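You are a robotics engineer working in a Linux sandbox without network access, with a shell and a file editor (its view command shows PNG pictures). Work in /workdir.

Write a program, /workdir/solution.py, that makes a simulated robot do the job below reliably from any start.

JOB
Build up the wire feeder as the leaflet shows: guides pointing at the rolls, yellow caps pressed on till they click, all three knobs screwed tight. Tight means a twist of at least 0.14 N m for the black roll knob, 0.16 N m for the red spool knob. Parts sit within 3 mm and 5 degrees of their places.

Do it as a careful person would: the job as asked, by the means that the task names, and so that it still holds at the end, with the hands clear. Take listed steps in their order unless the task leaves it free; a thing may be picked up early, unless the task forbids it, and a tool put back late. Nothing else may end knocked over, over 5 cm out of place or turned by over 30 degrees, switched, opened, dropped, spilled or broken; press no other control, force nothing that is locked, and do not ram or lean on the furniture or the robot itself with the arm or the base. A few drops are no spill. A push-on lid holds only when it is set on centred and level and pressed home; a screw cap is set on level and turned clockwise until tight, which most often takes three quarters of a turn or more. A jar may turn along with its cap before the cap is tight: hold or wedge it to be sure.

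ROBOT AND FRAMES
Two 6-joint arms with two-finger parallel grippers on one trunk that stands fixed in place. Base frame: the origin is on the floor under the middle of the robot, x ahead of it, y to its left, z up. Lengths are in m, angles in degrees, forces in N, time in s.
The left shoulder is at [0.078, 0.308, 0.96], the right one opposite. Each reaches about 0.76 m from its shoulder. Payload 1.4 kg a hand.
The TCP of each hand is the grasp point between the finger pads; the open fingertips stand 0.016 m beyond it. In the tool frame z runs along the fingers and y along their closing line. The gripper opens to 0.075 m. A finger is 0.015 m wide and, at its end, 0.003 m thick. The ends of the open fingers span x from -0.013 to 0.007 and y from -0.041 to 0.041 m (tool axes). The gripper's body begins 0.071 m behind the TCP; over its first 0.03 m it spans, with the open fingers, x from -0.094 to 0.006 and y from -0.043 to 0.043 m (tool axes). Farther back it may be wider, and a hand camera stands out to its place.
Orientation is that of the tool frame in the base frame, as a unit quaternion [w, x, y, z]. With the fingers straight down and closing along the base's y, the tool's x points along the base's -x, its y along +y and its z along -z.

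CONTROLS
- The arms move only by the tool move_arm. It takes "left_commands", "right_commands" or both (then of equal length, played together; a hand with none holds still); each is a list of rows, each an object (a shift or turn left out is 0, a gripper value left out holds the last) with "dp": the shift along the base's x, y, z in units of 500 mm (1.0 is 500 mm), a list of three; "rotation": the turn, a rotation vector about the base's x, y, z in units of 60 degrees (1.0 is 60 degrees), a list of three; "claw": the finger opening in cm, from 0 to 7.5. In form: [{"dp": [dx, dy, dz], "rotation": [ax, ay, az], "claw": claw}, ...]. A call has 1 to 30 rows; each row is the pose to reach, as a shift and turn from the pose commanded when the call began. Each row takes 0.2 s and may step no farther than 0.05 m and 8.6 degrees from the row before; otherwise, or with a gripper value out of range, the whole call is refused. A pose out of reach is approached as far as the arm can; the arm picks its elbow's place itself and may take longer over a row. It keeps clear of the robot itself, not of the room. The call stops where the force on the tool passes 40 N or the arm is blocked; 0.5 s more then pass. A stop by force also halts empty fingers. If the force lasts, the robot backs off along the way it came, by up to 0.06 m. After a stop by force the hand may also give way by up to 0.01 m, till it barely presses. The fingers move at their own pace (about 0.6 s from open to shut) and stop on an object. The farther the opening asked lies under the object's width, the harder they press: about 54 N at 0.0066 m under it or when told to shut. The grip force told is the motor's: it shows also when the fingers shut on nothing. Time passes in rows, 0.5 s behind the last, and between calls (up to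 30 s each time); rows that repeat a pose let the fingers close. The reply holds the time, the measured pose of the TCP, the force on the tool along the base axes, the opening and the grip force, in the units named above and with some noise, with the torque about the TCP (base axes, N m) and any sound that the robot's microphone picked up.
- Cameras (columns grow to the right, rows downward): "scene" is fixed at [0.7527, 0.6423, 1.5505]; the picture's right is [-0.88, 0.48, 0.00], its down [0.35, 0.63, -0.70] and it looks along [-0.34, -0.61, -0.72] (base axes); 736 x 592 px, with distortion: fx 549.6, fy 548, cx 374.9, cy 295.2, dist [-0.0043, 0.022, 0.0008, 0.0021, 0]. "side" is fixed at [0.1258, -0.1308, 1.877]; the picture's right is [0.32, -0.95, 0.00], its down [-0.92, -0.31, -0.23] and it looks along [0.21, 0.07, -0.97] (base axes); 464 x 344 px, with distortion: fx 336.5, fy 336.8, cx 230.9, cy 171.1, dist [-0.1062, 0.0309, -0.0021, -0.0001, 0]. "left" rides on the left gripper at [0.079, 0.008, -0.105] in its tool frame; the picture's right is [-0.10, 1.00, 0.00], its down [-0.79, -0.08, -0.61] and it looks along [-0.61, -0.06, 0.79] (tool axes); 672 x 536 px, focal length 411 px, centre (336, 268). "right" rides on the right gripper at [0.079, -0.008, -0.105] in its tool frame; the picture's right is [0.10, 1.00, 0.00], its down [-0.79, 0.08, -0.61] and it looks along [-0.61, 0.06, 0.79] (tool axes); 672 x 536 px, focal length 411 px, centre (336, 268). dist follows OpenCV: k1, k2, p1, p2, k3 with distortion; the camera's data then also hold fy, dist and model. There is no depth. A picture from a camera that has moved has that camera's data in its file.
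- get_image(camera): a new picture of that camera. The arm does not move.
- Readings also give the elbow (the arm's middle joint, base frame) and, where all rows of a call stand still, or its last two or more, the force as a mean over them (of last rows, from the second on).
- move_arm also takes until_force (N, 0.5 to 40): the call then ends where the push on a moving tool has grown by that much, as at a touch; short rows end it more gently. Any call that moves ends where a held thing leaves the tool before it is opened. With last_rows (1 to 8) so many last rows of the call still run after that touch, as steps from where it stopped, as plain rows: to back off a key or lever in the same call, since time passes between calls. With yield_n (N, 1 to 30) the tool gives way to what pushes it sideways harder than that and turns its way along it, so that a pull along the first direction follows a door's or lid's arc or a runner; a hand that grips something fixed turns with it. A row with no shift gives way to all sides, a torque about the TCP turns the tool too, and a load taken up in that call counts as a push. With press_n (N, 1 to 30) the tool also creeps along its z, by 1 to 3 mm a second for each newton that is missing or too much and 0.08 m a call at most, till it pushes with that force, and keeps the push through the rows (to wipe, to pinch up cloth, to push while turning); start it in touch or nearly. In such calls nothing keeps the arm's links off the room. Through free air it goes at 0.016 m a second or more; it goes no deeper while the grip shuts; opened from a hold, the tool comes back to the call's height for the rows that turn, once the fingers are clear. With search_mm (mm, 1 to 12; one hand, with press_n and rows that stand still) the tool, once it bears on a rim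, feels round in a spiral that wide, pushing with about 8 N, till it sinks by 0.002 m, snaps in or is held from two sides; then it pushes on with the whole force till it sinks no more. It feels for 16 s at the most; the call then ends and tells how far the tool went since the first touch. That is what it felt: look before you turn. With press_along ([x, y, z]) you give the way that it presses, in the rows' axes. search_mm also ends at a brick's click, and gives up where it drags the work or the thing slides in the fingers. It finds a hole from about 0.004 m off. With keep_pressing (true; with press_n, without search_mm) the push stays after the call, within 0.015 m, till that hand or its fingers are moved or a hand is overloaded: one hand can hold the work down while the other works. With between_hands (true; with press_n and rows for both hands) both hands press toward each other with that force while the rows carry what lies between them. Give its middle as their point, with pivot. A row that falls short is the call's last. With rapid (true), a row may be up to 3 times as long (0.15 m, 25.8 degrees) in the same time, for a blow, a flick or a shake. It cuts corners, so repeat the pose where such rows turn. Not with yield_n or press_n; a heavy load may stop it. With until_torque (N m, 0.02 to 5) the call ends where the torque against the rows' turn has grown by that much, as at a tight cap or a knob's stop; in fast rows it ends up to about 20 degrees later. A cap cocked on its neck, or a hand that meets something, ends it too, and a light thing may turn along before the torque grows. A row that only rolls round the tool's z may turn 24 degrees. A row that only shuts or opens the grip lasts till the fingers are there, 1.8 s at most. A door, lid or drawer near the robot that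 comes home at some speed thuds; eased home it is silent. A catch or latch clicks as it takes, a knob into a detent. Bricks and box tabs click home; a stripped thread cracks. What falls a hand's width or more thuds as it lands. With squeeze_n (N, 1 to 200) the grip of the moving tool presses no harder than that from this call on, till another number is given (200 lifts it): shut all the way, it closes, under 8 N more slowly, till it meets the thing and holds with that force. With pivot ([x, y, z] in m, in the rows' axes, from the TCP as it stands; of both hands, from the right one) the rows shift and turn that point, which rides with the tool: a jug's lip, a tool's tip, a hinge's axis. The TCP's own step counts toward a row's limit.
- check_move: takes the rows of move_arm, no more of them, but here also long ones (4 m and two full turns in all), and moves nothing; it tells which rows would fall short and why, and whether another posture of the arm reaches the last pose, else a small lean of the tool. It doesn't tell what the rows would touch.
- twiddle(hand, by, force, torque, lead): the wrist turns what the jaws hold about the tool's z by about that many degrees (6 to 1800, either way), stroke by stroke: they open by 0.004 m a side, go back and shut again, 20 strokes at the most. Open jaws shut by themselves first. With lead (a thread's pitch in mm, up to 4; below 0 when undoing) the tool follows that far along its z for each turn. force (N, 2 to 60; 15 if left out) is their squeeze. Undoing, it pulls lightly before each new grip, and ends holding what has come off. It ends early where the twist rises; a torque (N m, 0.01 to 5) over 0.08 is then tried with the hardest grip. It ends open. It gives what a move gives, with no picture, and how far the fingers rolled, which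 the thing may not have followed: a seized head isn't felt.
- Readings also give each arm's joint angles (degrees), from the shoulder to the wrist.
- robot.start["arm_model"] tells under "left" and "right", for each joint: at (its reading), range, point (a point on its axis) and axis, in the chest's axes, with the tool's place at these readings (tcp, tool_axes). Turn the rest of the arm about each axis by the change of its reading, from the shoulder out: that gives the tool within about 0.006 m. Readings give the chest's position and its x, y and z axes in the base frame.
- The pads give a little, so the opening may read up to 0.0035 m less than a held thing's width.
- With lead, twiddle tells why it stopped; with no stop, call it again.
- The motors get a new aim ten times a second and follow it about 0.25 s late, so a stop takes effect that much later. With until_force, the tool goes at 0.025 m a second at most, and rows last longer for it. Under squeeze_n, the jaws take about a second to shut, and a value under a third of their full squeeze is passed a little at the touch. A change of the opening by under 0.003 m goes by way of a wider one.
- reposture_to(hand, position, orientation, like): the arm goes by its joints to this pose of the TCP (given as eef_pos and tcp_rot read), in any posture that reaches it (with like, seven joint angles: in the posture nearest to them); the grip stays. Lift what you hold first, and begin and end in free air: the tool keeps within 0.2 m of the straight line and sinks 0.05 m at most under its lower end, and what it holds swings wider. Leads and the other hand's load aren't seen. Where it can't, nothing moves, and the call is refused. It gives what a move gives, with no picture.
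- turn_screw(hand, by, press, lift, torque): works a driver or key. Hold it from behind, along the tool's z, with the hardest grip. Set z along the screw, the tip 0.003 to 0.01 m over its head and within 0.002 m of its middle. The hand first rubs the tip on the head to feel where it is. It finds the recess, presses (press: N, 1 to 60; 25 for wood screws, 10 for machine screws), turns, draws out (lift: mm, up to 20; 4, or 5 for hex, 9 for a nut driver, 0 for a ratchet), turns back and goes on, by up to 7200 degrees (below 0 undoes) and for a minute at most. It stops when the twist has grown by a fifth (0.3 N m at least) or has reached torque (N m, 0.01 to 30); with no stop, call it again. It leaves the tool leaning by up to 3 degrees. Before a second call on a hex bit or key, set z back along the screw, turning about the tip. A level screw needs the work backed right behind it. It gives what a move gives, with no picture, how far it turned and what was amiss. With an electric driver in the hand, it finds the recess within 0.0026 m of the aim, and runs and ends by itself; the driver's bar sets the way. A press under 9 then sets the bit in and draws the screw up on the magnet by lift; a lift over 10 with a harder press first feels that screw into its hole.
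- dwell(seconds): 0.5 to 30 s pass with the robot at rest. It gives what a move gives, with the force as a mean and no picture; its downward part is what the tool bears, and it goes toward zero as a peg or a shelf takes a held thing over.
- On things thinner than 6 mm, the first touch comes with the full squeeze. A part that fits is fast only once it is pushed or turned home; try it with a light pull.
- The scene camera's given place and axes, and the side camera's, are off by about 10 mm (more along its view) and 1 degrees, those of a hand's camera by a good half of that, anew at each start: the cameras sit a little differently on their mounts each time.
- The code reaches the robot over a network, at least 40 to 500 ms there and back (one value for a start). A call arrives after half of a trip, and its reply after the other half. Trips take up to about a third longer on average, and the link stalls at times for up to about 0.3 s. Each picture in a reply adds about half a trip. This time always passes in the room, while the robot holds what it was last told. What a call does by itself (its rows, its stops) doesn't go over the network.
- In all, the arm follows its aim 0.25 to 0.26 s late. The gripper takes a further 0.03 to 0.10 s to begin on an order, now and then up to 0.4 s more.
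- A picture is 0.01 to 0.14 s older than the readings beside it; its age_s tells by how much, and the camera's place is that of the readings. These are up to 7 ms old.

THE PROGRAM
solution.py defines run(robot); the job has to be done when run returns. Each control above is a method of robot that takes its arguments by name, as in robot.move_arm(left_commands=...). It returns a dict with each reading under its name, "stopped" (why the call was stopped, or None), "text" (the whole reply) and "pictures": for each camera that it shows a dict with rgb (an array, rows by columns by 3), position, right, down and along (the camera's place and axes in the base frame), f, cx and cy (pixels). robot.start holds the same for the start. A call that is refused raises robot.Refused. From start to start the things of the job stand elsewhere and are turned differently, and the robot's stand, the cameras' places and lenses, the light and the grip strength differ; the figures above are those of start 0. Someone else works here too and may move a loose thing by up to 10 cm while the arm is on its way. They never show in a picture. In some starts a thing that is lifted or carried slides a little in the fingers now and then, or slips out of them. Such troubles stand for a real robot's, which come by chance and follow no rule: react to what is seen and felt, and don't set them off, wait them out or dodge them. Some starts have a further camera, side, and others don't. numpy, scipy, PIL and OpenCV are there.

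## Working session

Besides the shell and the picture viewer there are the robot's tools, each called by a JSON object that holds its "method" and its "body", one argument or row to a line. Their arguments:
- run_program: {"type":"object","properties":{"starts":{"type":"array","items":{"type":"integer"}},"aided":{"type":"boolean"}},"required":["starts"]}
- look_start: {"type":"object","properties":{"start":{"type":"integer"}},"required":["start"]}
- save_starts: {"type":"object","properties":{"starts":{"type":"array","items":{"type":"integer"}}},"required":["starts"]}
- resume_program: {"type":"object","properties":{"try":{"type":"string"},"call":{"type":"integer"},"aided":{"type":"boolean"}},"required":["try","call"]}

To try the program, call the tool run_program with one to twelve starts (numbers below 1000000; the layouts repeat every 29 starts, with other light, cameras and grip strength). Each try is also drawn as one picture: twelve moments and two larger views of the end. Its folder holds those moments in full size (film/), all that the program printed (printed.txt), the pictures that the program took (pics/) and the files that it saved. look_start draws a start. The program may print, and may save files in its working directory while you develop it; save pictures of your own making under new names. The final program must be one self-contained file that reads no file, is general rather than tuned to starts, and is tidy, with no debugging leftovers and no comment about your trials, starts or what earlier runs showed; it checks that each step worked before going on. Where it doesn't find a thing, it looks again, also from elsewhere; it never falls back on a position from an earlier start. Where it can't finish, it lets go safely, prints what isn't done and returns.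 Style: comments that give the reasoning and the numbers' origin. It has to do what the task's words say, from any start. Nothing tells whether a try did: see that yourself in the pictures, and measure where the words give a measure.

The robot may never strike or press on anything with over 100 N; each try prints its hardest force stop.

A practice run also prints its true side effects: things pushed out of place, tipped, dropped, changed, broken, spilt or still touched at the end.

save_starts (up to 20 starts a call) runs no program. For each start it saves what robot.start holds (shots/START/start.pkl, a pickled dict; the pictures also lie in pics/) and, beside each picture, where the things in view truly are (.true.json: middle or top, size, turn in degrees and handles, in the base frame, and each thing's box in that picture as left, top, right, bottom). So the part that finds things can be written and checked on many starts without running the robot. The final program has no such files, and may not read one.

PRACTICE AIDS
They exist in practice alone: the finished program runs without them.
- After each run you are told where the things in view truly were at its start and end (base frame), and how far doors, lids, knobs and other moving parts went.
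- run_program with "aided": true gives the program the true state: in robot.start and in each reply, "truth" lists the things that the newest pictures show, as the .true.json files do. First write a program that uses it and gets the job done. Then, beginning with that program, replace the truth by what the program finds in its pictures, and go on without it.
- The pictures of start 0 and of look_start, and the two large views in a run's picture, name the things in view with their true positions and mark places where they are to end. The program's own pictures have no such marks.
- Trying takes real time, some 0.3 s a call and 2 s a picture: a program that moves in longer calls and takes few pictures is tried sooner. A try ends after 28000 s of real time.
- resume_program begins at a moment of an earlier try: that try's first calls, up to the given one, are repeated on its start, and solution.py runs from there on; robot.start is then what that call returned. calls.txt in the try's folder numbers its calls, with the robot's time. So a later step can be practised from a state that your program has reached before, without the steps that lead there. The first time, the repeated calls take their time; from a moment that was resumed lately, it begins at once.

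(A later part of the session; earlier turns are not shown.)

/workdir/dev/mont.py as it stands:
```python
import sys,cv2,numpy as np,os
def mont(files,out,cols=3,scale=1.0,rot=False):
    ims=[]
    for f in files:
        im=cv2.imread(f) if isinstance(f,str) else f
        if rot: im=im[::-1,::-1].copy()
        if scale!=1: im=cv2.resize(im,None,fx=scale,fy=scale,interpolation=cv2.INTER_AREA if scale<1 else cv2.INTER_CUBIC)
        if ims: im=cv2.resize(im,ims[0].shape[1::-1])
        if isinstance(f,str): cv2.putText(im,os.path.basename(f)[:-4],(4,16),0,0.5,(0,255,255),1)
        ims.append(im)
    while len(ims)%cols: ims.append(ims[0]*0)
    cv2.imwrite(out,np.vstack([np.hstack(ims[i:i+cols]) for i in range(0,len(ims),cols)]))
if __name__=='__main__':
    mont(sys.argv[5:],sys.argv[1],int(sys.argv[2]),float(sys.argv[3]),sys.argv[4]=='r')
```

```bash
cd /workdir; cat src/p2_shapes.py src/p4_vision.py
```

```text
# ----------------------------------------------------------------------- shapes

def ring(r, z, x=0, y=0, n=32):
    """Polygon whose mean radius is r."""
    a = np.arange(n) * 2 * np.pi / n
    r *= 1 + (np.pi / n) ** 2 / 3
    return np.c_[x + r * np.cos(a), y + r * np.sin(a), np.full(n, z)]


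def rect(x0, x1, y0, y1, z):
    return np.array([[x0, y0, z], [x1, y0, z], [x1, y1, z], [x0, y1, z]], float)


def toothed(n, root, tip, root_half, tip_half, z):
    tooth = np.array([[root, -root_half, z], [tip, -tip_half, z],
                      [tip, tip_half, z], [root, root_half, z]])
    return np.vstack([tooth @ rz(k * 2 * np.pi / n).T for k in range(n)])


class Shape:
    """Convex solids (given in mm) with points sampled along their edges."""

    def __init__(self, spacing=1.0):
        self.spacing, self.rows, self.solids = spacing, [], []

    def _edge(self, a, b, normal1, normal2, sharp, owner, spacing=None):
        n = max(1, round(norm(b - a) / (spacing or self.spacing)))
        points = a + (np.arange(n)[:, None] + 0.5) / n * (b - a)
        rest = np.r_[unit(b - a), normal1, normal2, sharp, owner]
        self.rows.append(np.c_[points * MM, np.tile(rest, (n, 1))])

    def solid(self, low, high, edges=True, creases=True, foot=True):
        """Solid between two polygons. Without creases only its outline shows."""
        n, owner = len(low), len(self.solids)
        low2, high2 = np.roll(low, -1, 0), np.roll(high, -1, 0)
        walls = unit(np.cross(low2 - low + high2 - high, high - low))
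        up = unit(np.cross(high[1] - high[0], high[2] - high[1]))
        normals, corners = np.vstack([walls, up, -up]), np.vstack([low, high]) * MM
        self.solids.append((normals, (corners @ normals.T).max(0), corners))
        for i in range(n if edges else 0):
            self._edge(high[i], high2[i], walls[i], up, creases, owner)
            self._edge(low[i], high[i], walls[i], walls[i - 1], creases and n < 9, owner)
            if foot:
                self._edge(low[i], low2[i], walls[i], -up, creases, owner)
        return self

    def cylinder(self, r, z0, z1, x=0, y=0, n=32, **how):
        return self.solid(ring(r, z0, x, y, n), ring(r, z1, x, y, n), **how)

    def box(self, x0, x1, y0, y1, z0, z1, **how):
        return self.solid(rect(x0, x1, y0, y1, z0), rect(x0, x1, y0, y1, z1), **how)

    def nose(self, r0, r1, x0, x1, z):
        """A cone or cylinder that lies along x."""
        R = ry(np.sign(x1 - x0) * np.pi / 2)
        return self.solid(ring(r0, 0, n=16) @ R.T + (x0, 0, z), ring(r1, 0, n=16) @ R.T + (x1, 0, z))

    def line(self, points, normal=(0, 0, 1), spacing=None):
        """An edge on a face, seen from the side to which `normal` points."""
            self._edge(a, b, normal, normal, True, -1, spacing)
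        return self

    def loop(self, points, **how):
        return self.line(np.vstack([points, points[:1]]), **how)

    def done(self):
        rows = np.vstack(self.rows)
        self.points, self.along = rows[:, :3], rows[:, 3:6]
        self.normal1, self.normal2 = rows[:, 6:9], rows[:, 9:12]
        self.sharp, self.owner = rows[:, 12] > 0, rows[:, 13]
        self.corners = np.vstack([corners for _, _, corners in self.solids])
        return self

    def hides(self, eye, points, grow, owner=-1):
        """Which of the points lie behind one of the solids, grown by `grow`."""
        hidden = np.zeros(len(points), bool)
        distance, rays = norm(points - eye), unit(points - eye)
        for k, (normals, offsets, corners) in enumerate(self.solids):
            middle = corners.mean(0)
            radius = norm(corners - middle).max() + 2 * abs(grow)
            near = norm(middle - eye) ** 2 - (rays @ (middle - eye)) ** 2 < radius ** 2
            i = np.flatnonzero(near & ~hidden & (owner != k))
            if len(i):
                slope = rays[i] @ normals.T + 1e-12
                t = (offsets + grow - normals @ eye) / slope
                enter, leave = np.where(slope < 0, t, 0).max(1), np.where(slope > 0, t, 9).min(1)
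                hidden[i] = enter < np.minimum(leave, distance[i] - 0.2 * MM)
        return hidden

    def visible(self, eye):
        """Indices of the edge points that show from `eye`: outlines and creases."""
        sight = eye - self.points
        front1, front2 = (sight * self.normal1).sum(1) > 0, (sight * self.normal2).sum(1) > 0
        i = np.flatnonzero((front1 != front2) | (front1 & self.sharp))
        return i[~self.hides(eye, self.points[i], -0.05 * MM, self.owner[i])]

    def distance(self, points, limit=0.03):
        """Lower bound on each point's distance from the shape, up to `limit`; negative inside."""
        result = np.full(len(points), limit)
        for normals, offsets, corners in self.solids:
            near = ((points > corners.min(0) - limit) & (points < corners.max(0) + limit)).all(1)
            if near.any():
                result[near] = np.minimum(result[near], (points[near] @ normals.T - offsets).max(1))
        return result


# ----------------------------------------------------------------------- vision
# `view` always is the pose of a shape in the frame of the camera.

class Picture:
    """An undistorted picture; T is the camera's pose in the base frame."""

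    def __init__(self, data):
        self.rgb, self.f = np.ascontiguousarray(data["rgb"]), data["f"]
        # Pixel centres are at whole numbers here and at halves in the camera's data.
        self.centre = np.array([data["cx"], data["cy"]]) - 0.5
        self.size = np.array(self.rgb.shape[1::-1])
        if "dist" in data:
            given, square = (np.array([[self.f, 0, self.centre[0]], [0, fy, self.centre[1]], [0, 0, 1]])
                             for fy in (data["fy"], self.f))
            self.rgb = cv2.undistort(self.rgb, given, np.array(data["dist"]), None, square)
        axes = np.array([data["right"], data["down"], data["along"]]).T
        self.T = pose(Rotation.from_matrix(axes).as_matrix(), data["position"])
        self.smooth = cv2.GaussianBlur(self.rgb.astype(np.float32), (0, 0), 0.7)
        self.gradient = [cv2.Scharr(self.smooth, -1, *order) / 32 for order in ((1, 0), (0, 1))]
        self.in_front = []      # (shape, view) of known things that may hide others
        self.maps = {}

    def pixels(self, points):
        return points[..., :2] / np.maximum(points[..., 2:], MM) * self.f + self.centre

    def inside(self, uv, border=3):
        return ((uv > border) & (uv < self.size - 1 - border)).all(-1)

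    def rays(self, uv):
        xy = (np.asarray(uv) - self.centre) / self.f
        return np.concatenate([xy, np.ones_like(xy[..., :1])], -1)

    def on_level(self, uv, z):
        """Where the rays through these pixels meet the level plane at height z."""
        rays = self.rays(uv) @ self.T[:3, :3].T
        return self.T[:3, 3] + rays * (z - self.T[2, 3]) / np.minimum(rays[..., 2:], -0.01)

    def edges_across(self, uv, normals, reach):
        """Offsets and weights of the four clearest edges along each normal."""
        steps = np.arange(-reach, reach + 1.0)
        grid = (uv[:, None] + steps[:, None] * normals[:, None]).astype(np.float32)
        gx, gy = (cv2.remap(g, grid, None, cv2.INTER_CUBIC) for g in self.gradient)
        nx, ny = normals[:, 0, None, None], normals[:, 1, None, None]
        across, along = norm(gx * nx + gy * ny), norm(gy * nx - gx * ny)
        a, b, c = across[:, :-2], across[:, 1:-1], across[:, 2:]
        # An edge counts only as far as it runs the way of the model's edge.
        strength = np.where((b > a) & (b >= c), np.maximum(b - 1.5 * along[:, 1:-1], 0), 0)
        offset = steps[1:-1] + 0.5 * (a - c) / np.minimum(a - 2 * b + c, -1e-6)
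        best = np.argsort(-strength, 1)[:, :4]
        strength, offset = (np.take_along_axis(v, best, 1) for v in (strength, offset))
        # Three grey levels a pixel is just clear of the cameras' grain.
        weight = strength ** 2 / (strength ** 2 + 9) * np.sqrt(strength / (strength[:, :1] + 1e-6))
        return np.clip(offset, -reach, reach), weight

    def edge_maps(self, shrink):
        """For eight directions, how much each pixel stands out as an edge of that direction."""
        if shrink not in self.maps:
            small = cv2.resize(self.smooth, None, fx=1 / shrink, fy=1 / shrink, interpolation=cv2.INTER_AREA)
            gx, gy = (cv2.Scharr(small, -1, *order) / 32 for order in ((1, 0), (0, 1)))
            xx, xy, yy = (np.einsum("ijk,ijk->ij", *pair) for pair in ((gx, gx), (gx, gy), (gy, gy)))
            turns = np.arange(8, dtype=np.float32) * np.float32(np.pi / 8)
            across = [np.sqrt(np.abs(c * c * xx + 2 * c * s * xy + s * s * yy))
                      for c, s in zip(np.cos(turns), np.sin(turns))]
            edges = [1 - 16 / (16 + np.maximum(across[k] - across[k - 4], 0) ** 2) for k in range(8)]
            self.maps[shrink] = np.array([cv2.GaussianBlur(e, (0, 0), 1.2) - cv2.blur(e, (17, 17)) / 2 for e in edges])
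        return self.maps[shrink]

    @cached_property
    def colours(self):
        """The class of each pixel, by the log ratios red/green and blue/green, which shadows leave alone."""
        log = np.log(cv2.GaussianBlur(self.smooth, (0, 0), 0.8) + 8)
        tint = log[..., ::2] - log[..., 1:2]
        # The table is the commonest pale green. Whatever the colour cast, grey lies (0.15, 0.10) from it.
        counts, red, blue = np.histogram2d(*tint[::3, ::3].reshape(-1, 2).T, 16, [(-0.23, -0.07), (-0.24, -0.06)],
                                           weights=self.smooth[::3, ::3, 1].ravel() ** 2)
        i, j = np.unravel_index(cv2.blur(counts, (3, 3)).argmax(), counts.shape)
        tint = tint - (red[i:i + 2].mean(), blue[j:j + 2].mean())
        colours = np.where(norm(tint) < 0.08, TABLE, GREY)
        tint = tint - (0.15, 0.10)
        hue, vivid = np.arctan2(tint[..., 1], tint[..., 0]), norm(tint) > 0.4
        for colour, angle in ((GREEN, -146), (YELLOW, -76), (RED, -8), (BLUE, 138)):
            colours[vivid & (np.abs(wrap(hue - angle * DEG)) < 34 * DEG)] = colour
        return colours

    def silhouette(self, things):
        """The pixels that these (shape, view) cover."""
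        mask = np.zeros(self.size[::-1], np.uint8)
        for shape, view in things:
            for _, _, corners in shape.solids:
                points = apply(view, corners)
                if points[:, 2].min() > 0.005:
                    cv2.fillConvexPoly(mask, cv2.convexHull(np.round(self.pixels(points)).astype(np.int32)), 1)
        return mask


def edge_points(pic, shape, view):
    """Indices, pixels and normals of the shape's edge points that show in the picture."""
    i = shape.visible(inv(view)[:3, 3])
    points = apply(view, shape.points[i])
    i = i[(points[:, 2] > 0.03) & pic.inside(pic.pixels(points))]
    for other, other_view in pic.in_front:
        back = inv(other_view)
        i = i[~other.hides(back[:3, 3], apply(back @ view, shape.points[i]), 0.7 * MM)]
    points = apply(view, shape.points[i])
    uv = pic.pixels(points)
    along = unit(pic.pixels(points + shape.along[i] @ view[:3, :3].T * 1e-4) - uv)
    return i, uv, np.c_[-along[:, 1], along[:, 0]]


class Fit:
    """Pulls a shape's edges onto those in the picture, from coarse to fine.

    `spread` is the uncertainty of the guess (shift and turn in the shape's frame),
    `blurs` the capture ranges in pixels. Gives view, its information matrix, and
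    score: the share of the edge points that found an edge.
    """

    def __init__(self, pic, shape, guess, spread, blurs=(3, 1.5, 0.8)):
        self.view, self.information, self.score, self.count = guess, np.zeros((6, 6)), 0.0, 0
        prior = np.diag(1 / np.square(spread))
        for blur in blurs:
            i, uv, normals = edge_points(pic, shape, self.view)
            if len(i) < 12:
                return
            offsets, weights = pic.edges_across(uv, normals, int(2.5 * blur + 3))
            for _ in range(5):
                points = apply(self.view, shape.points[i])
                misses = offsets - ((pic.pixels(points) - uv) * normals).sum(1)[:, None]
                votes = weights * np.exp(-0.5 * (misses / blur) ** 2)
                total = votes.sum(1)
                miss, found = (votes * misses).sum(1) / (total + 1e-9), total / (total + 0.25)
                pull = np.c_[normals, -(normals * points[:, :2]).sum(1) / points[:, 2]]
                pull = pull * pic.f / points[:, 2:] @ self.view[:3, :3]
                J = np.c_[pull, np.cross(shape.points[i], pull)]
                weighted = J.T * found / (1.5 * blur) ** 2
                step = np.linalg.solve(weighted @ J + prior,
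                                       weighted @ miss - prior @ untwist(inv(guess) @ self.view))
                self.view = self.view @ twist(step)
        self.information, self.score, self.count = weighted @ J, found.mean() / 0.8, len(i)


def spread(across, up, tilt, turn):
    """Uncertainty of a pose, given in mm and degrees."""
    return np.array([across * MM, across * MM, up * MM, tilt * DEG, tilt * DEG, turn * DEG])


def slide(pic, shape, view, radius, normal):
    """Shifts a guess by up to `radius`, within the plane of that normal, to where its edges match best."""
    i, uv, normals = edge_points(pic, shape, view)
    if len(i) < 12:
        return 0.0, view
    middle = apply(view, shape.points[i].mean(0))
    shrink = 2 if pic.f / middle[2] * MM > 1.8 else 1
    reach, every = int(radius * pic.f / middle[2] / shrink) + 1, len(i) // 150 + 1
    maps, steps = pic.edge_maps(shrink), np.arange(-reach, reach + 1)
    u, v = ((uv[::every] + 0.5) / shrink).astype(int).T[..., None, None]
    direction = np.round(np.arctan2(normals[::every, 1], normals[::every, 0]) * 8 / np.pi).astype(int) % 8
    match = maps[direction[:, None, None], np.clip(v + steps[:, None], 0, maps.shape[1] - 1),
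                 np.clip(u + steps, 0, maps.shape[2] - 1)].mean(0)
    dv, du = np.unravel_index(match.argmax(), match.shape)
    ray = pic.rays(pic.pixels(middle) + shrink * steps[[du, dv]])
    return match.max(), shift(*(ray * (middle @ normal) / (ray @ normal) - middle)) @ view


def match_part(pic, kind, guesses, radius, doubt, on_table=False):
    """The best fit of a part within `radius` of any of the guessed views."""
    normal = pic.T[2, :3] if on_table else np.array([0, 0, 1])
    slid = sorted((slide(pic, kind.shape, view, radius, normal) for view in guesses), key=lambda s: -s[0])
    fits = []
    for _, view in slid:
        steps = [untwist(inv(fit.view) @ view) for fit in fits]
        if len(fits) < 5 and all(norm(s[:3]) > 2 * MM or norm(s[3:]) > doubt[3:].max() * 2 for s in steps):
            fits.append(Fit(pic, kind.shape, view, doubt))
    fit = max(fits, key=lambda fit: judge(pic, kind, fit) if on_table else fit.score)
    if kind.detailed and pic.f / fit.view[2, 3] * MM > 1.6:
        fit = max((Fit(pic, kind.detailed, fit.view @ spin(turn * DEG), doubt, (1.5, 1.2, 1, 0.8))
                   for turn in (range(-12, 13, 2) if kind is PINION else range(-4, 5, 2))), key=lambda fit: fit.score)
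    return fit


def set_on(kind, R, place):
    """The pose of a part so turned, with its middle over the place and its lowest point level with it."""
    return pose(R, place - np.r_[(R @ kind.middle)[:2], (kind.shape.corners @ R[2]).min()])


def resting(kind, place, tipped=False):
    """The poses in which a part can rest with its middle over this place."""
    if not tipped:
        turns = [rz(a * DEG) for a in range(0, kind.period, 15)]
    else:
        lying = [rx(np.pi / 2) @ rz(a * DEG) for a in range(0, kind.period, 90)]
        turns = [rz(a * DEG) @ R for R in lying for a in ANY]
        turns += [rz(a * DEG) @ rx(np.pi) for a in range(0, kind.period, 15) if kind is not ROLL]
    return [set_on(kind, R, place) for R in turns]


class Sighting:
    """A loose part: how well it matched, its kind and pose, and how far off the camera was."""

    def __init__(self, score, kind, T, distance):
        self.score, self.kind, self.T, self.range = score, kind, T, distance
        self.middle = apply(T, kind.middle)


def judge(pic, kind, fit):
    """A fit's score, lessened as far as the part's colour fails to fill its outline and end there."""
    free = pic.silhouette(pic.in_front) == 0
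    outline = pic.silhouette([(kind.shape, fit.view)])
    band = int(4 * MM * pic.f / max(fit.view[2, 3], 0.05)) + 2
    near, far = (cv2.dilate(outline, np.ones((2 * r + 1, 2 * r + 1))) for r in (2, band))
    inside, around, own = (outline > 0) & free, (far > near) & free, pic.colours == kind.colour
    table = around & (pic.colours == TABLE)
    if (own & inside).sum() < 20 or not around.any():
        return 0.0
    if table.any():
        shade = np.log((np.median(pic.smooth[own & inside]) + 8) / (np.median(pic.smooth[table]) + 8))
        if not kind.shade[0] < shade < kind.shade[1]:
            return 0.0
    filled = 0.5 if kind in (ROLL, SPOOL) else 0.8      # these show the table or wire too
    shown = fit.count / len((kind.shape.visible(inv(fit.view)[:3, 3])))
    return fit.score * min(1, own[inside].mean() / filled) * (1 - own[around].mean()) ** 2 * min(1, 0.5 + shown)


def spot_parts(pic, kinds, z, within, tipped=False):
    """Parts of these kinds that rest at height z, at places for which `within` holds."""
    hidden = cv2.dilate(pic.silhouette(pic.in_front), np.ones((7, 7)))
    sightings = []
    for colour in {kind.colour for kind in kinds}:
        mask = ((pic.colours == colour) & (hidden == 0)).astype(np.uint8)
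        mask = cv2.morphologyEx(mask, cv2.MORPH_OPEN, np.ones((2, 2)))
        outlines, nesting = cv2.findContours(mask, cv2.RETR_CCOMP, cv2.CHAIN_APPROX_SIMPLE)
        for n, outline in enumerate(outlines):
            blob = cv2.moments(cv2.convexHull(outline))
            if blob["m00"] < 60 or nesting[0, n, 3] >= 0:
                continue
            uv, rivals = np.array([blob["m10"], blob["m01"]]) / blob["m00"], []
            for kind in (kind for kind in kinds if kind.colour == colour):
                place = pic.on_level(uv, z + kind.middle[2]) - kind.middle
                views = [inv(pic.T) @ T for T in resting(kind, place, tipped)]
                area = cv2.contourArea(cv2.convexHull(np.float32(pic.pixels(apply(views[0], kind.shape.corners)))))
                if within(place) and 0.35 < blob["m00"] / area < 2:
                    fit = match_part(pic, kind, views, 4 * MM + kind.radius / 3, spread(4, 2, 0.5, 10), True)
                    rivals.append(Sighting(judge(pic, kind, fit), kind, pic.T @ fit.view, norm(fit.view[:3, 3])))
            sightings += sorted(rivals, key=lambda s: s.score)[-1:]
    return sightings


def find_plate(pic, z):
    """Finds the plate by its three black sockets in a row and the black spool seat.

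    z, the height of its top, need only be roughly right: the scale is fitted too.
    """
    log, grey = np.log(pic.smooth.mean(2) + 10), (pic.colours == GREY).astype(np.float32)
    size = int(0.045 * pic.f / (pic.T[2, 3] - z)) | 1
    darkness = cv2.GaussianBlur(cv2.morphologyEx(log, cv2.MORPH_BLACKHAT, np.ones((size, size))), (0, 0), size / 10)
    darkness *= cv2.blur(grey, (size, size)) ** 2
    peaks = (darkness == cv2.dilate(darkness, np.ones((size // 2, size // 2)))) & (darkness > 0.2)
    spots = pic.on_level(np.argwhere(peaks)[:, ::-1], z)
    dark = np.array([(*xy, 4) for xy in (*SOCKETS, SPINDLE)]) * MM
    bare = np.array([(x, y, 0) for x in (-145, -60, -35, 125, 150) for y in (-50, 55)]) * MM
    beside = np.array([(x, y, -42) for x in (-120, 0, 120) for y in (-115, 115)] + [(-215, 40, -42), (215, 40, -42)]) * MM
    evidence = ((dark, 2 * np.minimum(darkness, 0.5)), (bare, grey - 2 * darkness), (beside, pic.colours == TABLE))
    guesses = []
    for (a, b), (i, j) in itertools.product(itertools.permutations(spots[norm(spots[:, :2]) < 0.9], 2),
                                            ((0, 1), (0, 2), (1, 2))):
        scale = norm(dark[j] - dark[i]) / norm(b - a)
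        if 0.8 < scale < 1.25:
            socket = pic.T[:3, 3] + scale * (a - pic.T[:3, 3])
            view = inv(pic.T) @ pose(rz(np.arctan2(*(b - a)[1::-1])), socket) @ shift(*-dark[i])
            total = 0
            for points, image in evidence:
                u, v = np.clip(np.round(pic.pixels(apply(view, points))), 0, pic.size - 1).astype(int).T
                total += image[v, u].mean()
            guesses.append((total, view))
    guesses.sort(key=lambda guess: -guess[0])
    fits = [Fit(pic, PLATE, view, spread(15, 20, 3, 3), (8, 6, 4, 3, 2, 1.2, 0.8)) for _, view in guesses[:5]]
    return max(fits, key=lambda fit: fit.score, default=None)


def find_leaflet(pic, plate):
    """Fits the outline of the leaflet, which stands on the table somewhere behind the plate."""
    views = [inv(pic.T) @ plate @ shift(x, 0.17, -PLATE_HEIGHT) @ spin(turn * DEG)
             for x in (-0.1, 0, 0.1) for turn in range(-30, 31, 2)]
    slid = sorted((slide(pic, LEAFLET, view, 0.07, pic.T[2, :3]) for view in views), key=lambda s: -s[0])
    return max((Fit(pic, LEAFLET, view, spread(10, 1, 0.3, 2)) for _, view in slid[:8]),
               key=lambda fit: fit.score * np.sqrt(fit.count))
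```

```bash
cd /workdir/dev; ls; cat harness.py build.py ed.py e5.py calls.py; ls ../runs
```

```text
LF.pkl
PL.pkl
X0.pkl
ba0.pkl
ba0.py
ba1.pkl
ba1.py
ba2.pkl
ba2.py
bias.py
build.py
calls.py
dims.py
dist.py
e1.py
e2.py
e3.py
e4.py
e5.py
e_common.py
ed.py
edge0.py
fing.py
fing2.py
fr.py
geo.py
harness.py
k2.pkl
kfit.py
kfit2.py
kfit3.py
kin0.py
logs.py
mont.py
o1.txt
o2.txt
parts0.py
parts1.pkl
parts1.py
pics.py
pk.py
plantest.py
plates.pkl
plot.py
rl.py
sol.py
src_v1
sync.py
t.py
t2.py
truth.py
views.py
views15.pkl
import pickle as _pickle, time as _time, traceback as _tb, sys as _sys
LOG=[];G={};U=np.array([1e3]*3+[1/DEG]*3)
np.set_printoptions(precision=1,suppress=True,linewidth=220)
def note(tag,**kw): LOG.append(dict(kind='note',tag=tag,**kw))
class Logged:
    def __init__(s,r):
        s._r=r;s.start=r.start;s.Refused=r.Refused;s.n=s.pics=s.t=0;s.truth=r.start.get('truth');s._log('start',{},r.start)
    def _log(s,name,kw,o):
        d={k:v for k,v in o.items() if k!='pictures'};d['pictures']={c:{k:v for k,v in p.items() if k!='rgb'} for c,p in (o.get('pictures') or {}).items()}
        if not d['pictures']: d.pop('truth',None)
        LOG.append(dict(kind=name,kw=kw,o=d,n=s.n));s.t=o.get('t',s.t);s.pics+=name=='get_image'
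        if o.get('stopped') or o.get('heard') or 'out of reach' in o.get('text',''): trace('!!',name,(o.get('stopped') or '')[:110],o.get('heard'),'OOR'*('out of reach' in o['text']))
    def __getattr__(s,name):
        def f(**kw):
            s.n+=1
            try: o=getattr(s._r,name)(**kw)
            except s.Refused as e: LOG.append(dict(kind=name,kw=kw,refused=str(e),n=s.n));trace('!! refused',name,str(e)[:150]);raise
            s._log(name,kw,o);s.truth=o.get('truth') or s.truth;return o
        return f
def _true(kind,p):
    ts=[t for t in G['r'].truth or [] if t['name']==kind.name]
    return min(ts,key=lambda t:norm(np.array(t['centre'])-p)) if ts else None
def TRUEZ(kind,T): return _true(kind,T[:3,3])['foot_top_z'][0]
def _f(x):
    if isinstance(x,(float,np.floating)):return f'{x:.2f}'
    if isinstance(x,np.ndarray):return '['+' '.join(f'{v:.1f}' for v in x.ravel())+']'
    return str(x)
def trace(tag,*a):
    a=list(a);r=G.get('r')
    if tag=='seen': p=a[0];note('seen',part=p.kind.name,P=p.T,score=p.score);return
    if tag=='stock': a=[len(a[0].loose)]+[(k.name,n) for k in KINDS if (n:=sum(p.kind is k for p in a[0].loose)-sum(s.kind is k for s in SEATS))]
    if tag=='turned': t=_true(a[0].kind,G['job'].bench.seated(a[0])[:3,3]);a[0]=t and f"z{(t['foot_top_z'][0]-.782)*1e3:.0f} y{t['yaw']:.0f} t{t['tilt']}"
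    if tag=='done': t=_true(a[0].kind,G['job'].bench.seated(a[0])[:3,3]);a=[a[0].kind.name,t and (t['centre'],t['yaw'],t['tilt'])]
    if a and isinstance(a[0],Arm):
        arm,T=a[:2];P=arm.part;Rb=rz(-arm.bearing(T[:3,3]));tl=Rb@P[:3,2];e=np.r_[Rb@(P[:3,3]-T[:3,3]),tl[:2],wrap(yaw_of(P)-yaw_of(T))]*U;t=_true(arm.load,P[:3,3]);o=arm.reply
        note('where',what=tag,part=arm.load.name,e=e,t=t,P=P,H=arm.held,rest=a[2:],T=T)
        a=[e,'F',np.array(o[arm.side+'_wrist_force']),'tz',o[arm.side+'_torque'][2],'lead',(arm.command-arm.q)/DEG,t and f"true z{(t['foot_top_z'][0]-.782)*1e3:.0f} y{t['yaw']:.0f} t{t['tilt']}"]+a[2:]
    print(f'{r.t:.0f}s c{r.n} p{r.pics-1}' if r else '',tag,*map(_f,a),file=G['out'],flush=True)
_send=Arm.send
def _s(self,commands,claw=None,**o):
    r=_send(self,commands,claw,**o);note('sent',side=self.side,q=self.q,cmd=self.command,tool=self.tool);return r
Arm.send=_s
_look=Arm.look
def _l(self,*a,**k):
    p=_look(self,*a,**k);b=G['job'].bench
    note('look',side=self.side,q=self.q,cmd=self.command,T=p.T,mount=self.mount,opening=self.opening,plate=self.calibration.plate,load=self.load and self.load.name,held=self.held,leaflet=b.leaflet,fitted=len(b.fitted));return p
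Arm.look=_l
_init=Job.__init__
def _i(self,robot): G['job']=self;_init(self,robot)
Job.__init__=_i
_run=run
class _Tee:
    def write(s,x): _sys.__dict__['_so'].write(x);G['out'].write(x)
    def flush(s):pass
def run(robot):
    G['out']=open('out.txt','w');_sys._so=_sys.stdout;_sys.stdout=_Tee();t=_time.time();r=G['r']=Logged(robot)
    try:_run(r)
    except Exception:print(_tb.format_exc()[-700:])
    finally:
        _pickle.dump(LOG,open('log.pkl','wb'));print('fitted',len(G['job'].bench.fitted),'real',round(_time.time()-t),'cpu',round(_time.process_time()));_sys.stdout=_sys._so;G['out'].close()
import glob,sys,re
src=''.join(open(f).read() for f in sorted(glob.glob('/workdir/src/p*.py')))
clean=re.sub(r'^ *trace\(.*\n','',src,flags=re.M)
open('/workdir/dev/sol.py','w').write(clean)
if sys.argv[1:]==['final']: open('/workdir/solution.py','w').write(clean)
elif len(sys.argv)>1: open('/workdir/solution.py','w').write(src+''.join('\n'+open(f).read() for f in sys.argv[1:]))
def sub(f,*pairs):
    p='/workdir/src/'+f if not f.startswith('/') else f;s=open(p).read()
    for a,b in zip(pairs[::2],pairs[1::2]):
        assert s.count(a)==1,(s.count(a),a);s=s.replace(a,b)
    open(p,'w').write(s)
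def between(f,a,b,new):
    p='/workdir/src/'+f;s=open(p).read();i=s.index(a);j=s.index(b,i) if b else len(s);open(p,'w').write(s[:i]+new+s[j:])
def out(*a): print(*map(_f,a),file=G['out'],flush=True)
def row(T,T0): return dict(dp=((T-T0)[:3,3]/.5).tolist(),rotation=(rotvec(T[:3,:3]@T0[:3,:3].T)/(60*DEG)).tolist())
def rep(arm,q,like=True):
    T=fk(arm.side,q);x,y,z,w=Rotation.from_matrix(T[:3,:3]).as_quat();arm.command=q
    try: arm.read(arm.robot.reposture_to(hand=arm.side,position=T[:3,3].tolist(),orientation=[w,x,y,z],**(dict(like=arm.reply[arm.side+'_joint angles']) if like else {})))
    except arm.robot.Refused: pass
def work(self):
    kn=[t for t in self.robot.start['truth'] if t['name']=='red spool knob'][0]['centre'];arm,R_=self.arms
    for a in self.arms: a.rest();self.park(a)
    if abs(kn[0]-.726)<.003 or abs(kn[0]-.471)<.003:   # body probes
        self.travel(arm,np.array([0,20,20,-40,0,0])*DEG);arm.rest();T0=fk('left',arm.command)
        for head,pitch,z in[(0,0,.78),(0,0,.82),(0,20,.78),(60,0,.78),(100,0,.78),(100,0,.84),(100,0,.9),(0,0,.95)]:
            lo,hi=.1,.35
            for _ in range(7):
                x=(lo+hi)/2;o=self.robot.check_move(left_commands=[row(pose(leaning(head*DEG,pitch),(xx,.3,z)),T0) for xx in(.36,x)]);bad='body' in o['text'] or 'short' in o['text'] and 'no row' not in o['text'].lower()
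                if bad: lo=x;t=o['text']
                else: hi=x;g=o['text']
            T=pose(leaning(head*DEG,pitch),(hi,.3,z));P=apply(T,hand_points('left',75));P=P[(P[:,2]<.9)&(P[:,2]>.82)]
            out(head,pitch,z,'x',hi*1e3,'minx',P[P[:,0].argmin()]*1e3 if len(P) else 0,ik('left',T)[0]/DEG,t[-150:])
        out(g[-200:]);return
    A=np.array([50,45,-35,-40,10,20])*DEG;B=A-np.array([5,6,-6,6,6,6])*DEG
    def probe():
        r=[]
        for b in(B,2*A-B):
            arm.follow(np.linspace(arm.q,b,5)[1:]);arm.follow([b+(A-b)*s for s in eased(5)],dwell=2);r.append(arm.q)
        T,T0=fk('left',np.mean(r,0)),fk('left',A);R=rz(-A[0]);return np.r_[R@(T-T0)[:3,3],R@rotvec(T[:3,:3]@T0[:3,:3].T)]*U
    arm.follow(np.linspace(arm.q,A,12));rep(arm,A);out('base',probe())
    mode=0 if abs(kn[0]-.684)<.003 else 1
    for q3 in(-50,-58,-62,-65,-68,-71,-74):
        S=np.array([50,45+(-35-q3)*.5,q3,-40+(-35-q3)*.5,10,20])*DEG;rep(arm,A)
        arm.follow([A+(S-A)*s for s in eased(9)],dwell=1);l0=(arm.command-arm.q)/DEG
        for k in range(6):
            if mode: rep(arm,arm.command)
            else: arm.follow([S+np.array([0,1.,0,-1,1,3])*DEG*s*(-1)**k for s in(0,.5,1)],dwell=1)
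        l1=(arm.command-arm.q)/DEG;arm.follow(np.linspace(arm.q,A,9));out(mode,q3,ik('left',fk('left',S))[1]*1e3,l0,l1,probe())
Job.work=work
from rl import *
import sys
n,st,a,b=map(int,sys.argv[1:5])
L,P=load(n,st);pt=0
for i,e in enumerate(L):
    if 'o' in e and a<=e['n']<=b:
        o=e['o'];kw=e['kw'];side=kw.get('hand') or kw.get('camera') or ('left' if 'left_commands' in kw else 'right')
        if e['kind']=='get_image': print(e['n'],'pic',e['file'].split('/')[-1]);continue
        rows=kw.get(side+'_commands',[]);nx=L[i+1] if i+1<len(L) else {}
        print(e['n'],e['kind'][:4],side[0],len(rows),{k:v for k,v in kw.items() if 'commands' not in k and k not in('hand','position','orientation')} or '',f"t{o['t']:.1f}",'claw',rows and round(rows[0]['claw']*10,1),'w',round(o[side+'_gripper_width']*1e3,1),'g',o[side+'_gripper_force'],'F',o[side+'_wrist_force'],'tz',o[side+'_torque'][2],*(['tool',(nx['tool'][:3,3]*1e3).round(1),'lead',((nx['cmd']-nx['q'])/DEG).round(1)] if nx.get('tag')=='sent' else []),*(['q',(nx['q']/DEG).round(0)] if len(sys.argv)>5 and 'q' in nx else []),(o['stopped'] or '')[:70])
003_start1
004_start0
005_start0
005_start29
006_start0
007_start58
008_start58
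009_start58
010_start58
011_start0
012_start0
013_start0
013_start1
013_start12
013_start4
014_start0
014_start29
014_start58
014_start87
015_start1
015_start11
015_start6
015_start9
016_start14
016_start17
016_start22
016_start9
017_start10
017_start11
017_start14
017_start15
017_start17
017_start2
017_start20
017_start22
017_start27
017_start4
017_start6
017_start9
018_start0
018_start10
018_start11
018_start9
```

```bash
cd /workdir/runs; ls 017_start9; cat 017_start9/printed.txt | tail -5; grep -c . 017_start9/out.txt; grep -E "turning|turned|tighten|first turn|pressed" 017_start9/out.txt | head -50; cat ../dev/rl.py ../dev/dist.py ../dev/pics.py
```

```text
calls.txt
film
film.png
log.pkl
out.txt
pics
printed.txt
solution.py
black roll knob: the fingers did not close on the part
red spool knob: the fingers did not close on the part
red spool knob: the fingers did not close on the part
The wire feeder is built up.
fitted 16 real 2233 cpu 121
551
552s c229 p61 pressed [0.2 -0.1 8.5 0.7 0.4 0.1] F [1.6 -0.9 10.6] tz -0.05 lead [0.0 3.4 1.4 0.7 -0.2 0.0] true z28 y87 t0
556s c230 p61 first turn [1.0 -1.7 7.8 0.8 -0.4 -58.6] F [-7.2 4.3 0.8] tz 0.11 lead [0.5 2.1 -0.6 1.2 -1.0 -2.3] true z28 y28 t0
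561s c234 p62 turning right 29 10
591s c243 p63 turned z27 y-168 t0 0.54 True 0.05 24.90 [0.1 0.7 16.2]
608s c248 p63 turned z26 y-3 t0 1.08 True 0.07 25.50 [0.8 -0.2 16.3]
626s c253 p63 turned z26 y161 t0 1.62 True 0.07 24.90 [0.0 1.1 18.1]
644s c258 p63 turned z25 y-34 t0 2.16 True 0.05 25.30 [0.4 0.8 16.9]
660s c263 p63 turned z24 y131 t0 2.70 True 0.05 24.90 [0.2 0.9 17.0]
677s c268 p63 turned z24 y-65 t0 3.24 True 0.10 25.30 [0.0 0.9 17.7]
694s c273 p63 turned z23 y99 t0 3.78 True 0.09 24.80 [0.6 -0.2 17.2]
713s c283 p64 turning right 29 10
731s c289 p65 turned z22 y-95 t0 0.54 True 0.08 25.30 [-0.4 0.0 17.8]
749s c295 p65 turned z22 y70 t0 1.08 True 0.06 24.80 [1.2 -2.9 16.8]
768s c301 p65 turned z21 y-126 t0 1.62 True 0.09 25.20 [0.3 -2.0 16.9]
788s c307 p65 turned z20 y87 t0 2.15 True 0.29 25.30 [0.6 -1.8 17.3]
807s c313 p65 turned z20 y87 t0 2.61 False 0.06 0.00 [17.2 -14.8 18.3]
815s c318 p66 turning right 29 10
838s c329 p68 turning right 29 10
856s c335 p69 turned z20 y87 t0 0.54 True 0.26 25.50 [0.1 -1.4 16.8]
875s c341 p69 turned z20 y87 t0 1.08 False -0.02 0.00 [9.5 -19.9 18.2]
883s c346 p70 turning right 29 10
905s c354 p71 turned z20 y87 t0 0.33 False 0.06 0.00 [21.7 2.1 19.5]
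914s c359 p72 turning right 29 10
928s c366 p73 turned z20 y87 t0 0.04 False 0.02 24.90 [-0.8 0.7 18.8]
930s c368 p73 tighten 3.00 0.34 0.56
968s c384 p76 pressed [-0.4 -0.9 8.1 0.5 -0.0 -0.0] F [-0.4 0.2 8.1] tz -0.05 lead [-0.0 2.4 1.8 1.8 -0.4 -0.1] true z28 y-33 t0
971s c385 p76 first turn [-0.3 0.5 7.6 0.4 -0.7 -58.6] F [-3.0 -2.3 2.8] tz 0.10 lead [0.3 1.7 -0.9 1.9 -1.0 -2.1] true z28 y-92 t0
976s c389 p77 turning right 29 10
997s c400 p79 turning right 29 10
1015s c406 p80 turned z27 y73 t0 0.54 True 0.07 25.50 [0.0 -1.8 15.5]
1031s c411 p80 turned z26 y-122 t0 1.08 True 0.08 25.20 [-1.0 1.2 17.1]
1047s c416 p80 turned z26 y42 t0 1.62 True 0.07 25.50 [-0.5 0.4 17.2]
1063s c421 p80 turned z25 y-152 t0 2.16 True 0.08 25.00 [-0.6 0.7 17.9]
1080s c426 p80 turned z24 y11 t0 2.70 True 0.10 25.30 [-0.5 0.9 17.1]
1097s c431 p80 turned z24 y178 t0 3.24 True 0.06 25.00 [-0.9 1.4 17.1]
1114s c436 p80 turned z23 y-18 t0 3.78 True 0.09 25.30 [-0.7 1.1 17.6]
1131s c441 p80 turned z22 y147 t0 4.32 True 0.05 25.00 [-0.8 1.1 16.8]
1149s c451 p81 turning right 29 10
1166s c461 p83 turning right 29 10
1183s c467 p84 turned z22 y-49 t0 0.54 True 0.07 25.20 [0.3 -2.0 17.4]
1200s c472 p84 turned z21 y117 t0 1.08 True 0.06 25.00 [-0.5 1.5 17.4]
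1216s c477 p84 turned z20 y-34 t0 1.62 True 0.17 25.30 [-0.9 1.3 17.1]
1234s c482 p84 turned z20 y-34 t0 2.15 True 0.26 25.30 [-0.3 -0.5 17.7]
1251s c487 p84 turned z20 y-34 t0 2.69 True 0.16 25.30 [-0.3 -0.0 17.8]
1267s c492 p84 turned z20 y-34 t0 3.23 True 0.16 25.20 [-0.1 -0.3 18.0]
1284s c498 p84 turned z20 y-34 t0 3.62 False 0.03 0.00 [19.7 -8.5 19.3]
1292s c503 p85 turning right 29 10
1313s c511 p86 turned z20 y-34 t0 0.25 False 0.05 24.80 [6.6 3.2 17.5]
1315s c513 p86 tighten 3.00 0.44 0.50
1316s c514 p86 tighten 4.00 0.63 0.62
import pickle,glob,cv2,numpy as np,os
from sol import *
np.set_printoptions(precision=2,suppress=True,linewidth=220)
U=np.array([1e3]*3+[1/DEG]*3)
def rdir(n,start='*'): return glob.glob(f'/workdir/runs/{int(n):03d}_start{start}')[0]
def load(n,start='*'):
    d=rdir(n,start);L=pickle.load(open(d+'/log.pkl','rb'))
    fs=sorted([f for f in glob.glob(d+'/pics/*.png') if not f.split('/')[-1].startswith('000_')],key=lambda f:int(f.split('/')[-1].split('_')[0]))
    P=[]
    for i,e in enumerate(L):
        if e['kind']=='get_image':
            e['file']=fs[len(P)];P.append(e);e['i']=i
            if L[i+1].get('tag')=='look': e.update({k:v for k,v in L[i+1].items() if k not in('kind','tag')})
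            e['notes']=[]
            for x in L[i+2:]:
                if x['kind']!='note':break
                e['notes'].append(x)
    return L,P
def getpic(e):
    d=dict(list(e['o']['pictures'].values())[0]);d['rgb']=cv2.imread(e['file'])[:,:,::-1];p=Picture(d);p.T0=p.T
    if 'T' in e: p.T=e['T'];p.in_front=[(finger_shape(e['opening']),inv(e['mount']))]
    return p
def draw(pic,items,box=None,z=2,gamma=0.75):
    x0,y0,x1,y1=box or (0,0,pic.rgb.shape[1],pic.rgb.shape[0])
    im=cv2.warpAffine((255*(pic.rgb[:,:,::-1]/255.)**gamma).astype(np.uint8),np.array([[z,0,-x0*z],[0,z,-y0*z]],float),(int((x1-x0)*z),int((y1-y0)*z)),flags=cv2.INTER_CUBIC)
    for sh,T in items:
        for p in (edge_points(pic,sh,T)[1]-[x0,y0])*z: cv2.circle(im,tuple(np.round(p).astype(int).tolist()),1 if z>2.5 else 0,(255,0,255),-1)
    return im
def crop(pic,sh,T,size=300,pad=6,items=None,text=None):
    uv=pic.pixels(apply(T,np.vstack([s[2] for s in sh.solids])));c=(uv.max(0)+uv.min(0))/2;r=np.ptp(uv,axis=0).max()/2+pad
    im=cv2.resize(draw(pic,[(sh,T)] if items is None else items,(c[0]-r,c[1]-r,c[0]+r,c[1]+r),size/(2*r)),(size,size))
    if text: cv2.putText(im,text,(3,14),0,.45,(0,255,255),1)
    return im
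import pickle,sys,glob,re,numpy as np
for d in sorted(glob.glob(f'/workdir/runs/{int(sys.argv[1]):03d}_start*')):
    L=pickle.load(open(d+'/log.pkl','rb'));mv=[(int(m[1]),m[2]) for l in open(d+'/out.txt') if (m:=re.match(r'\d+s c(\d+) p\d+ move (.*?) (left|right)',l))]
    last={};k=-2
    for e in L:
        if e['kind'] in('start','get_image'):
            k+=1
            for t in e['o'].get('truth') or []:
                if 'centre' not in t: continue
                key=t.get('id') or t['name'];c=np.array(t['centre'])
                olds=last.setdefault(t['name'],[]);n=2 if any(x in t['name'] for x in('gear','roll','arm','cap')) else 1
                o=min(olds,key=lambda o:np.linalg.norm(o[0]-c),default=None)
                if o is None or (len(olds)<n and np.linalg.norm(o[0]-c)>.11): olds.append([c,t['tilt'],e['n'],k]);continue
                if np.linalg.norm(o[0]-c)>.0019 or abs(o[1]-t['tilt'])>3:
                    act={m[1] for i,m in enumerate(mv) if m[0]<=e['n'] and (i+1==len(mv) or mv[i+1][0]>o[2])}
                    if t['name'] not in act and np.linalg.norm(o[0]-c)<.03 : print(d[-11:],f'p{o[3]}-{k} c{o[2]}-{e["n"]}',t['name'],o[0],((c-o[0])*1e3).round(),'tilt',o[1],t['tilt'],'during',list(act)[:3])
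                o[:]=[c,t['tilt'],e['n'],k]
from rl import *
from mont import mont
import sys
n=int(sys.argv[1]);ims=[]
K={k.name:k for k in KINDS};load=lru_cache(None)(load)
for a in sys.argv[2:]:
    if ':' in a: st,a=a.split(':')
    k=int(a);L,P=load(n,st);e=P[k];p=getpic(e)
    im=draw(p,[(K[x['part']].shape,inv(p.T)@x['P']) for x in e['notes'] if x['tag']=='seen'],z=1,gamma=.85);cv2.putText(im,f'{st}:{k}',(4,26),0,.9,(0,255,255),2);ims.append(im)
mont(ims,'/workdir/v/p.png',min(3,len(ims)),0.75 if len(ims)>2 else 1)
```

View /workdir/start0/pics/000_scene.png

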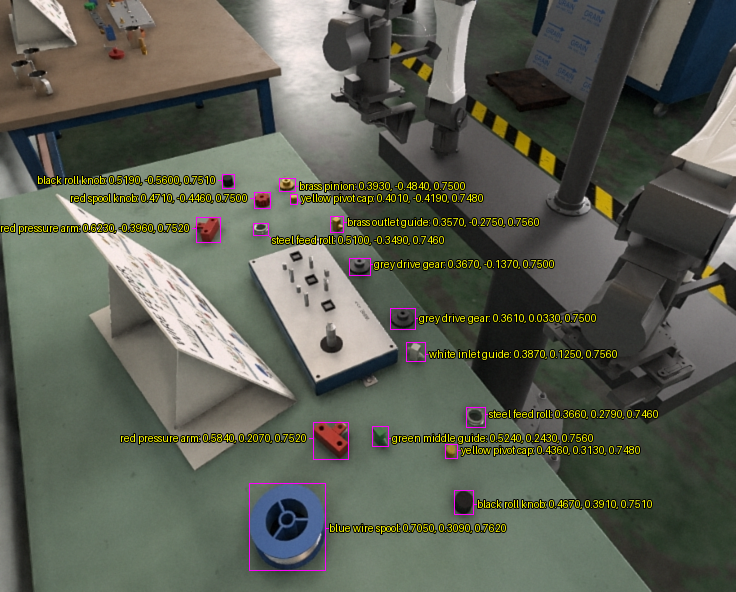

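```bash
cd /workdir/dev; python dist.py 17 2>&1 | cut -c1-200 | head -40; grep -h "refused" ../runs/017_*/out.txt | cut -c1-220 | head
```

```text
017_start10 p76-77 c294-296 green middle guide [0.455 0.307 0.798] [12. 12. -4.] tilt 0 110 during ['steel feed roll']
017_start10 p77-78 c296-298 brass outlet guide [0.509 0.253 0.798] [6. 0. 4.] tilt 0 24 during ['steel feed roll']
017_start11 p63-64 c235-238 brass outlet guide [ 0.438 -0.081  0.798] [ 0. -3.  2.] tilt 0 13 during ['black roll knob']
017_start20 p52-53 c182-185 green middle guide [ 0.538 -0.055  0.798] [ 1. -3.  2.] tilt 0 13 during ['steel feed roll']
017_start20 p55-56 c197-204 green middle guide [ 0.539 -0.058  0.8  ] [-1.  3. -2.] tilt 13 0 during ['steel feed roll', 'black roll knob']
/017_start4 p53-54 c181-184 green middle guide [ 0.538 -0.055  0.798] [ 1. -3.  2.] tilt 0 13 during ['steel feed roll']
/017_start4 p56-57 c194-202 green middle guide [ 0.539 -0.058  0.8  ] [-1.  3. -2.] tilt 13 0 during ['steel feed roll', 'black roll knob']
295s c112 p39 !! refused reposture_to it found no way there; nothing moved
```

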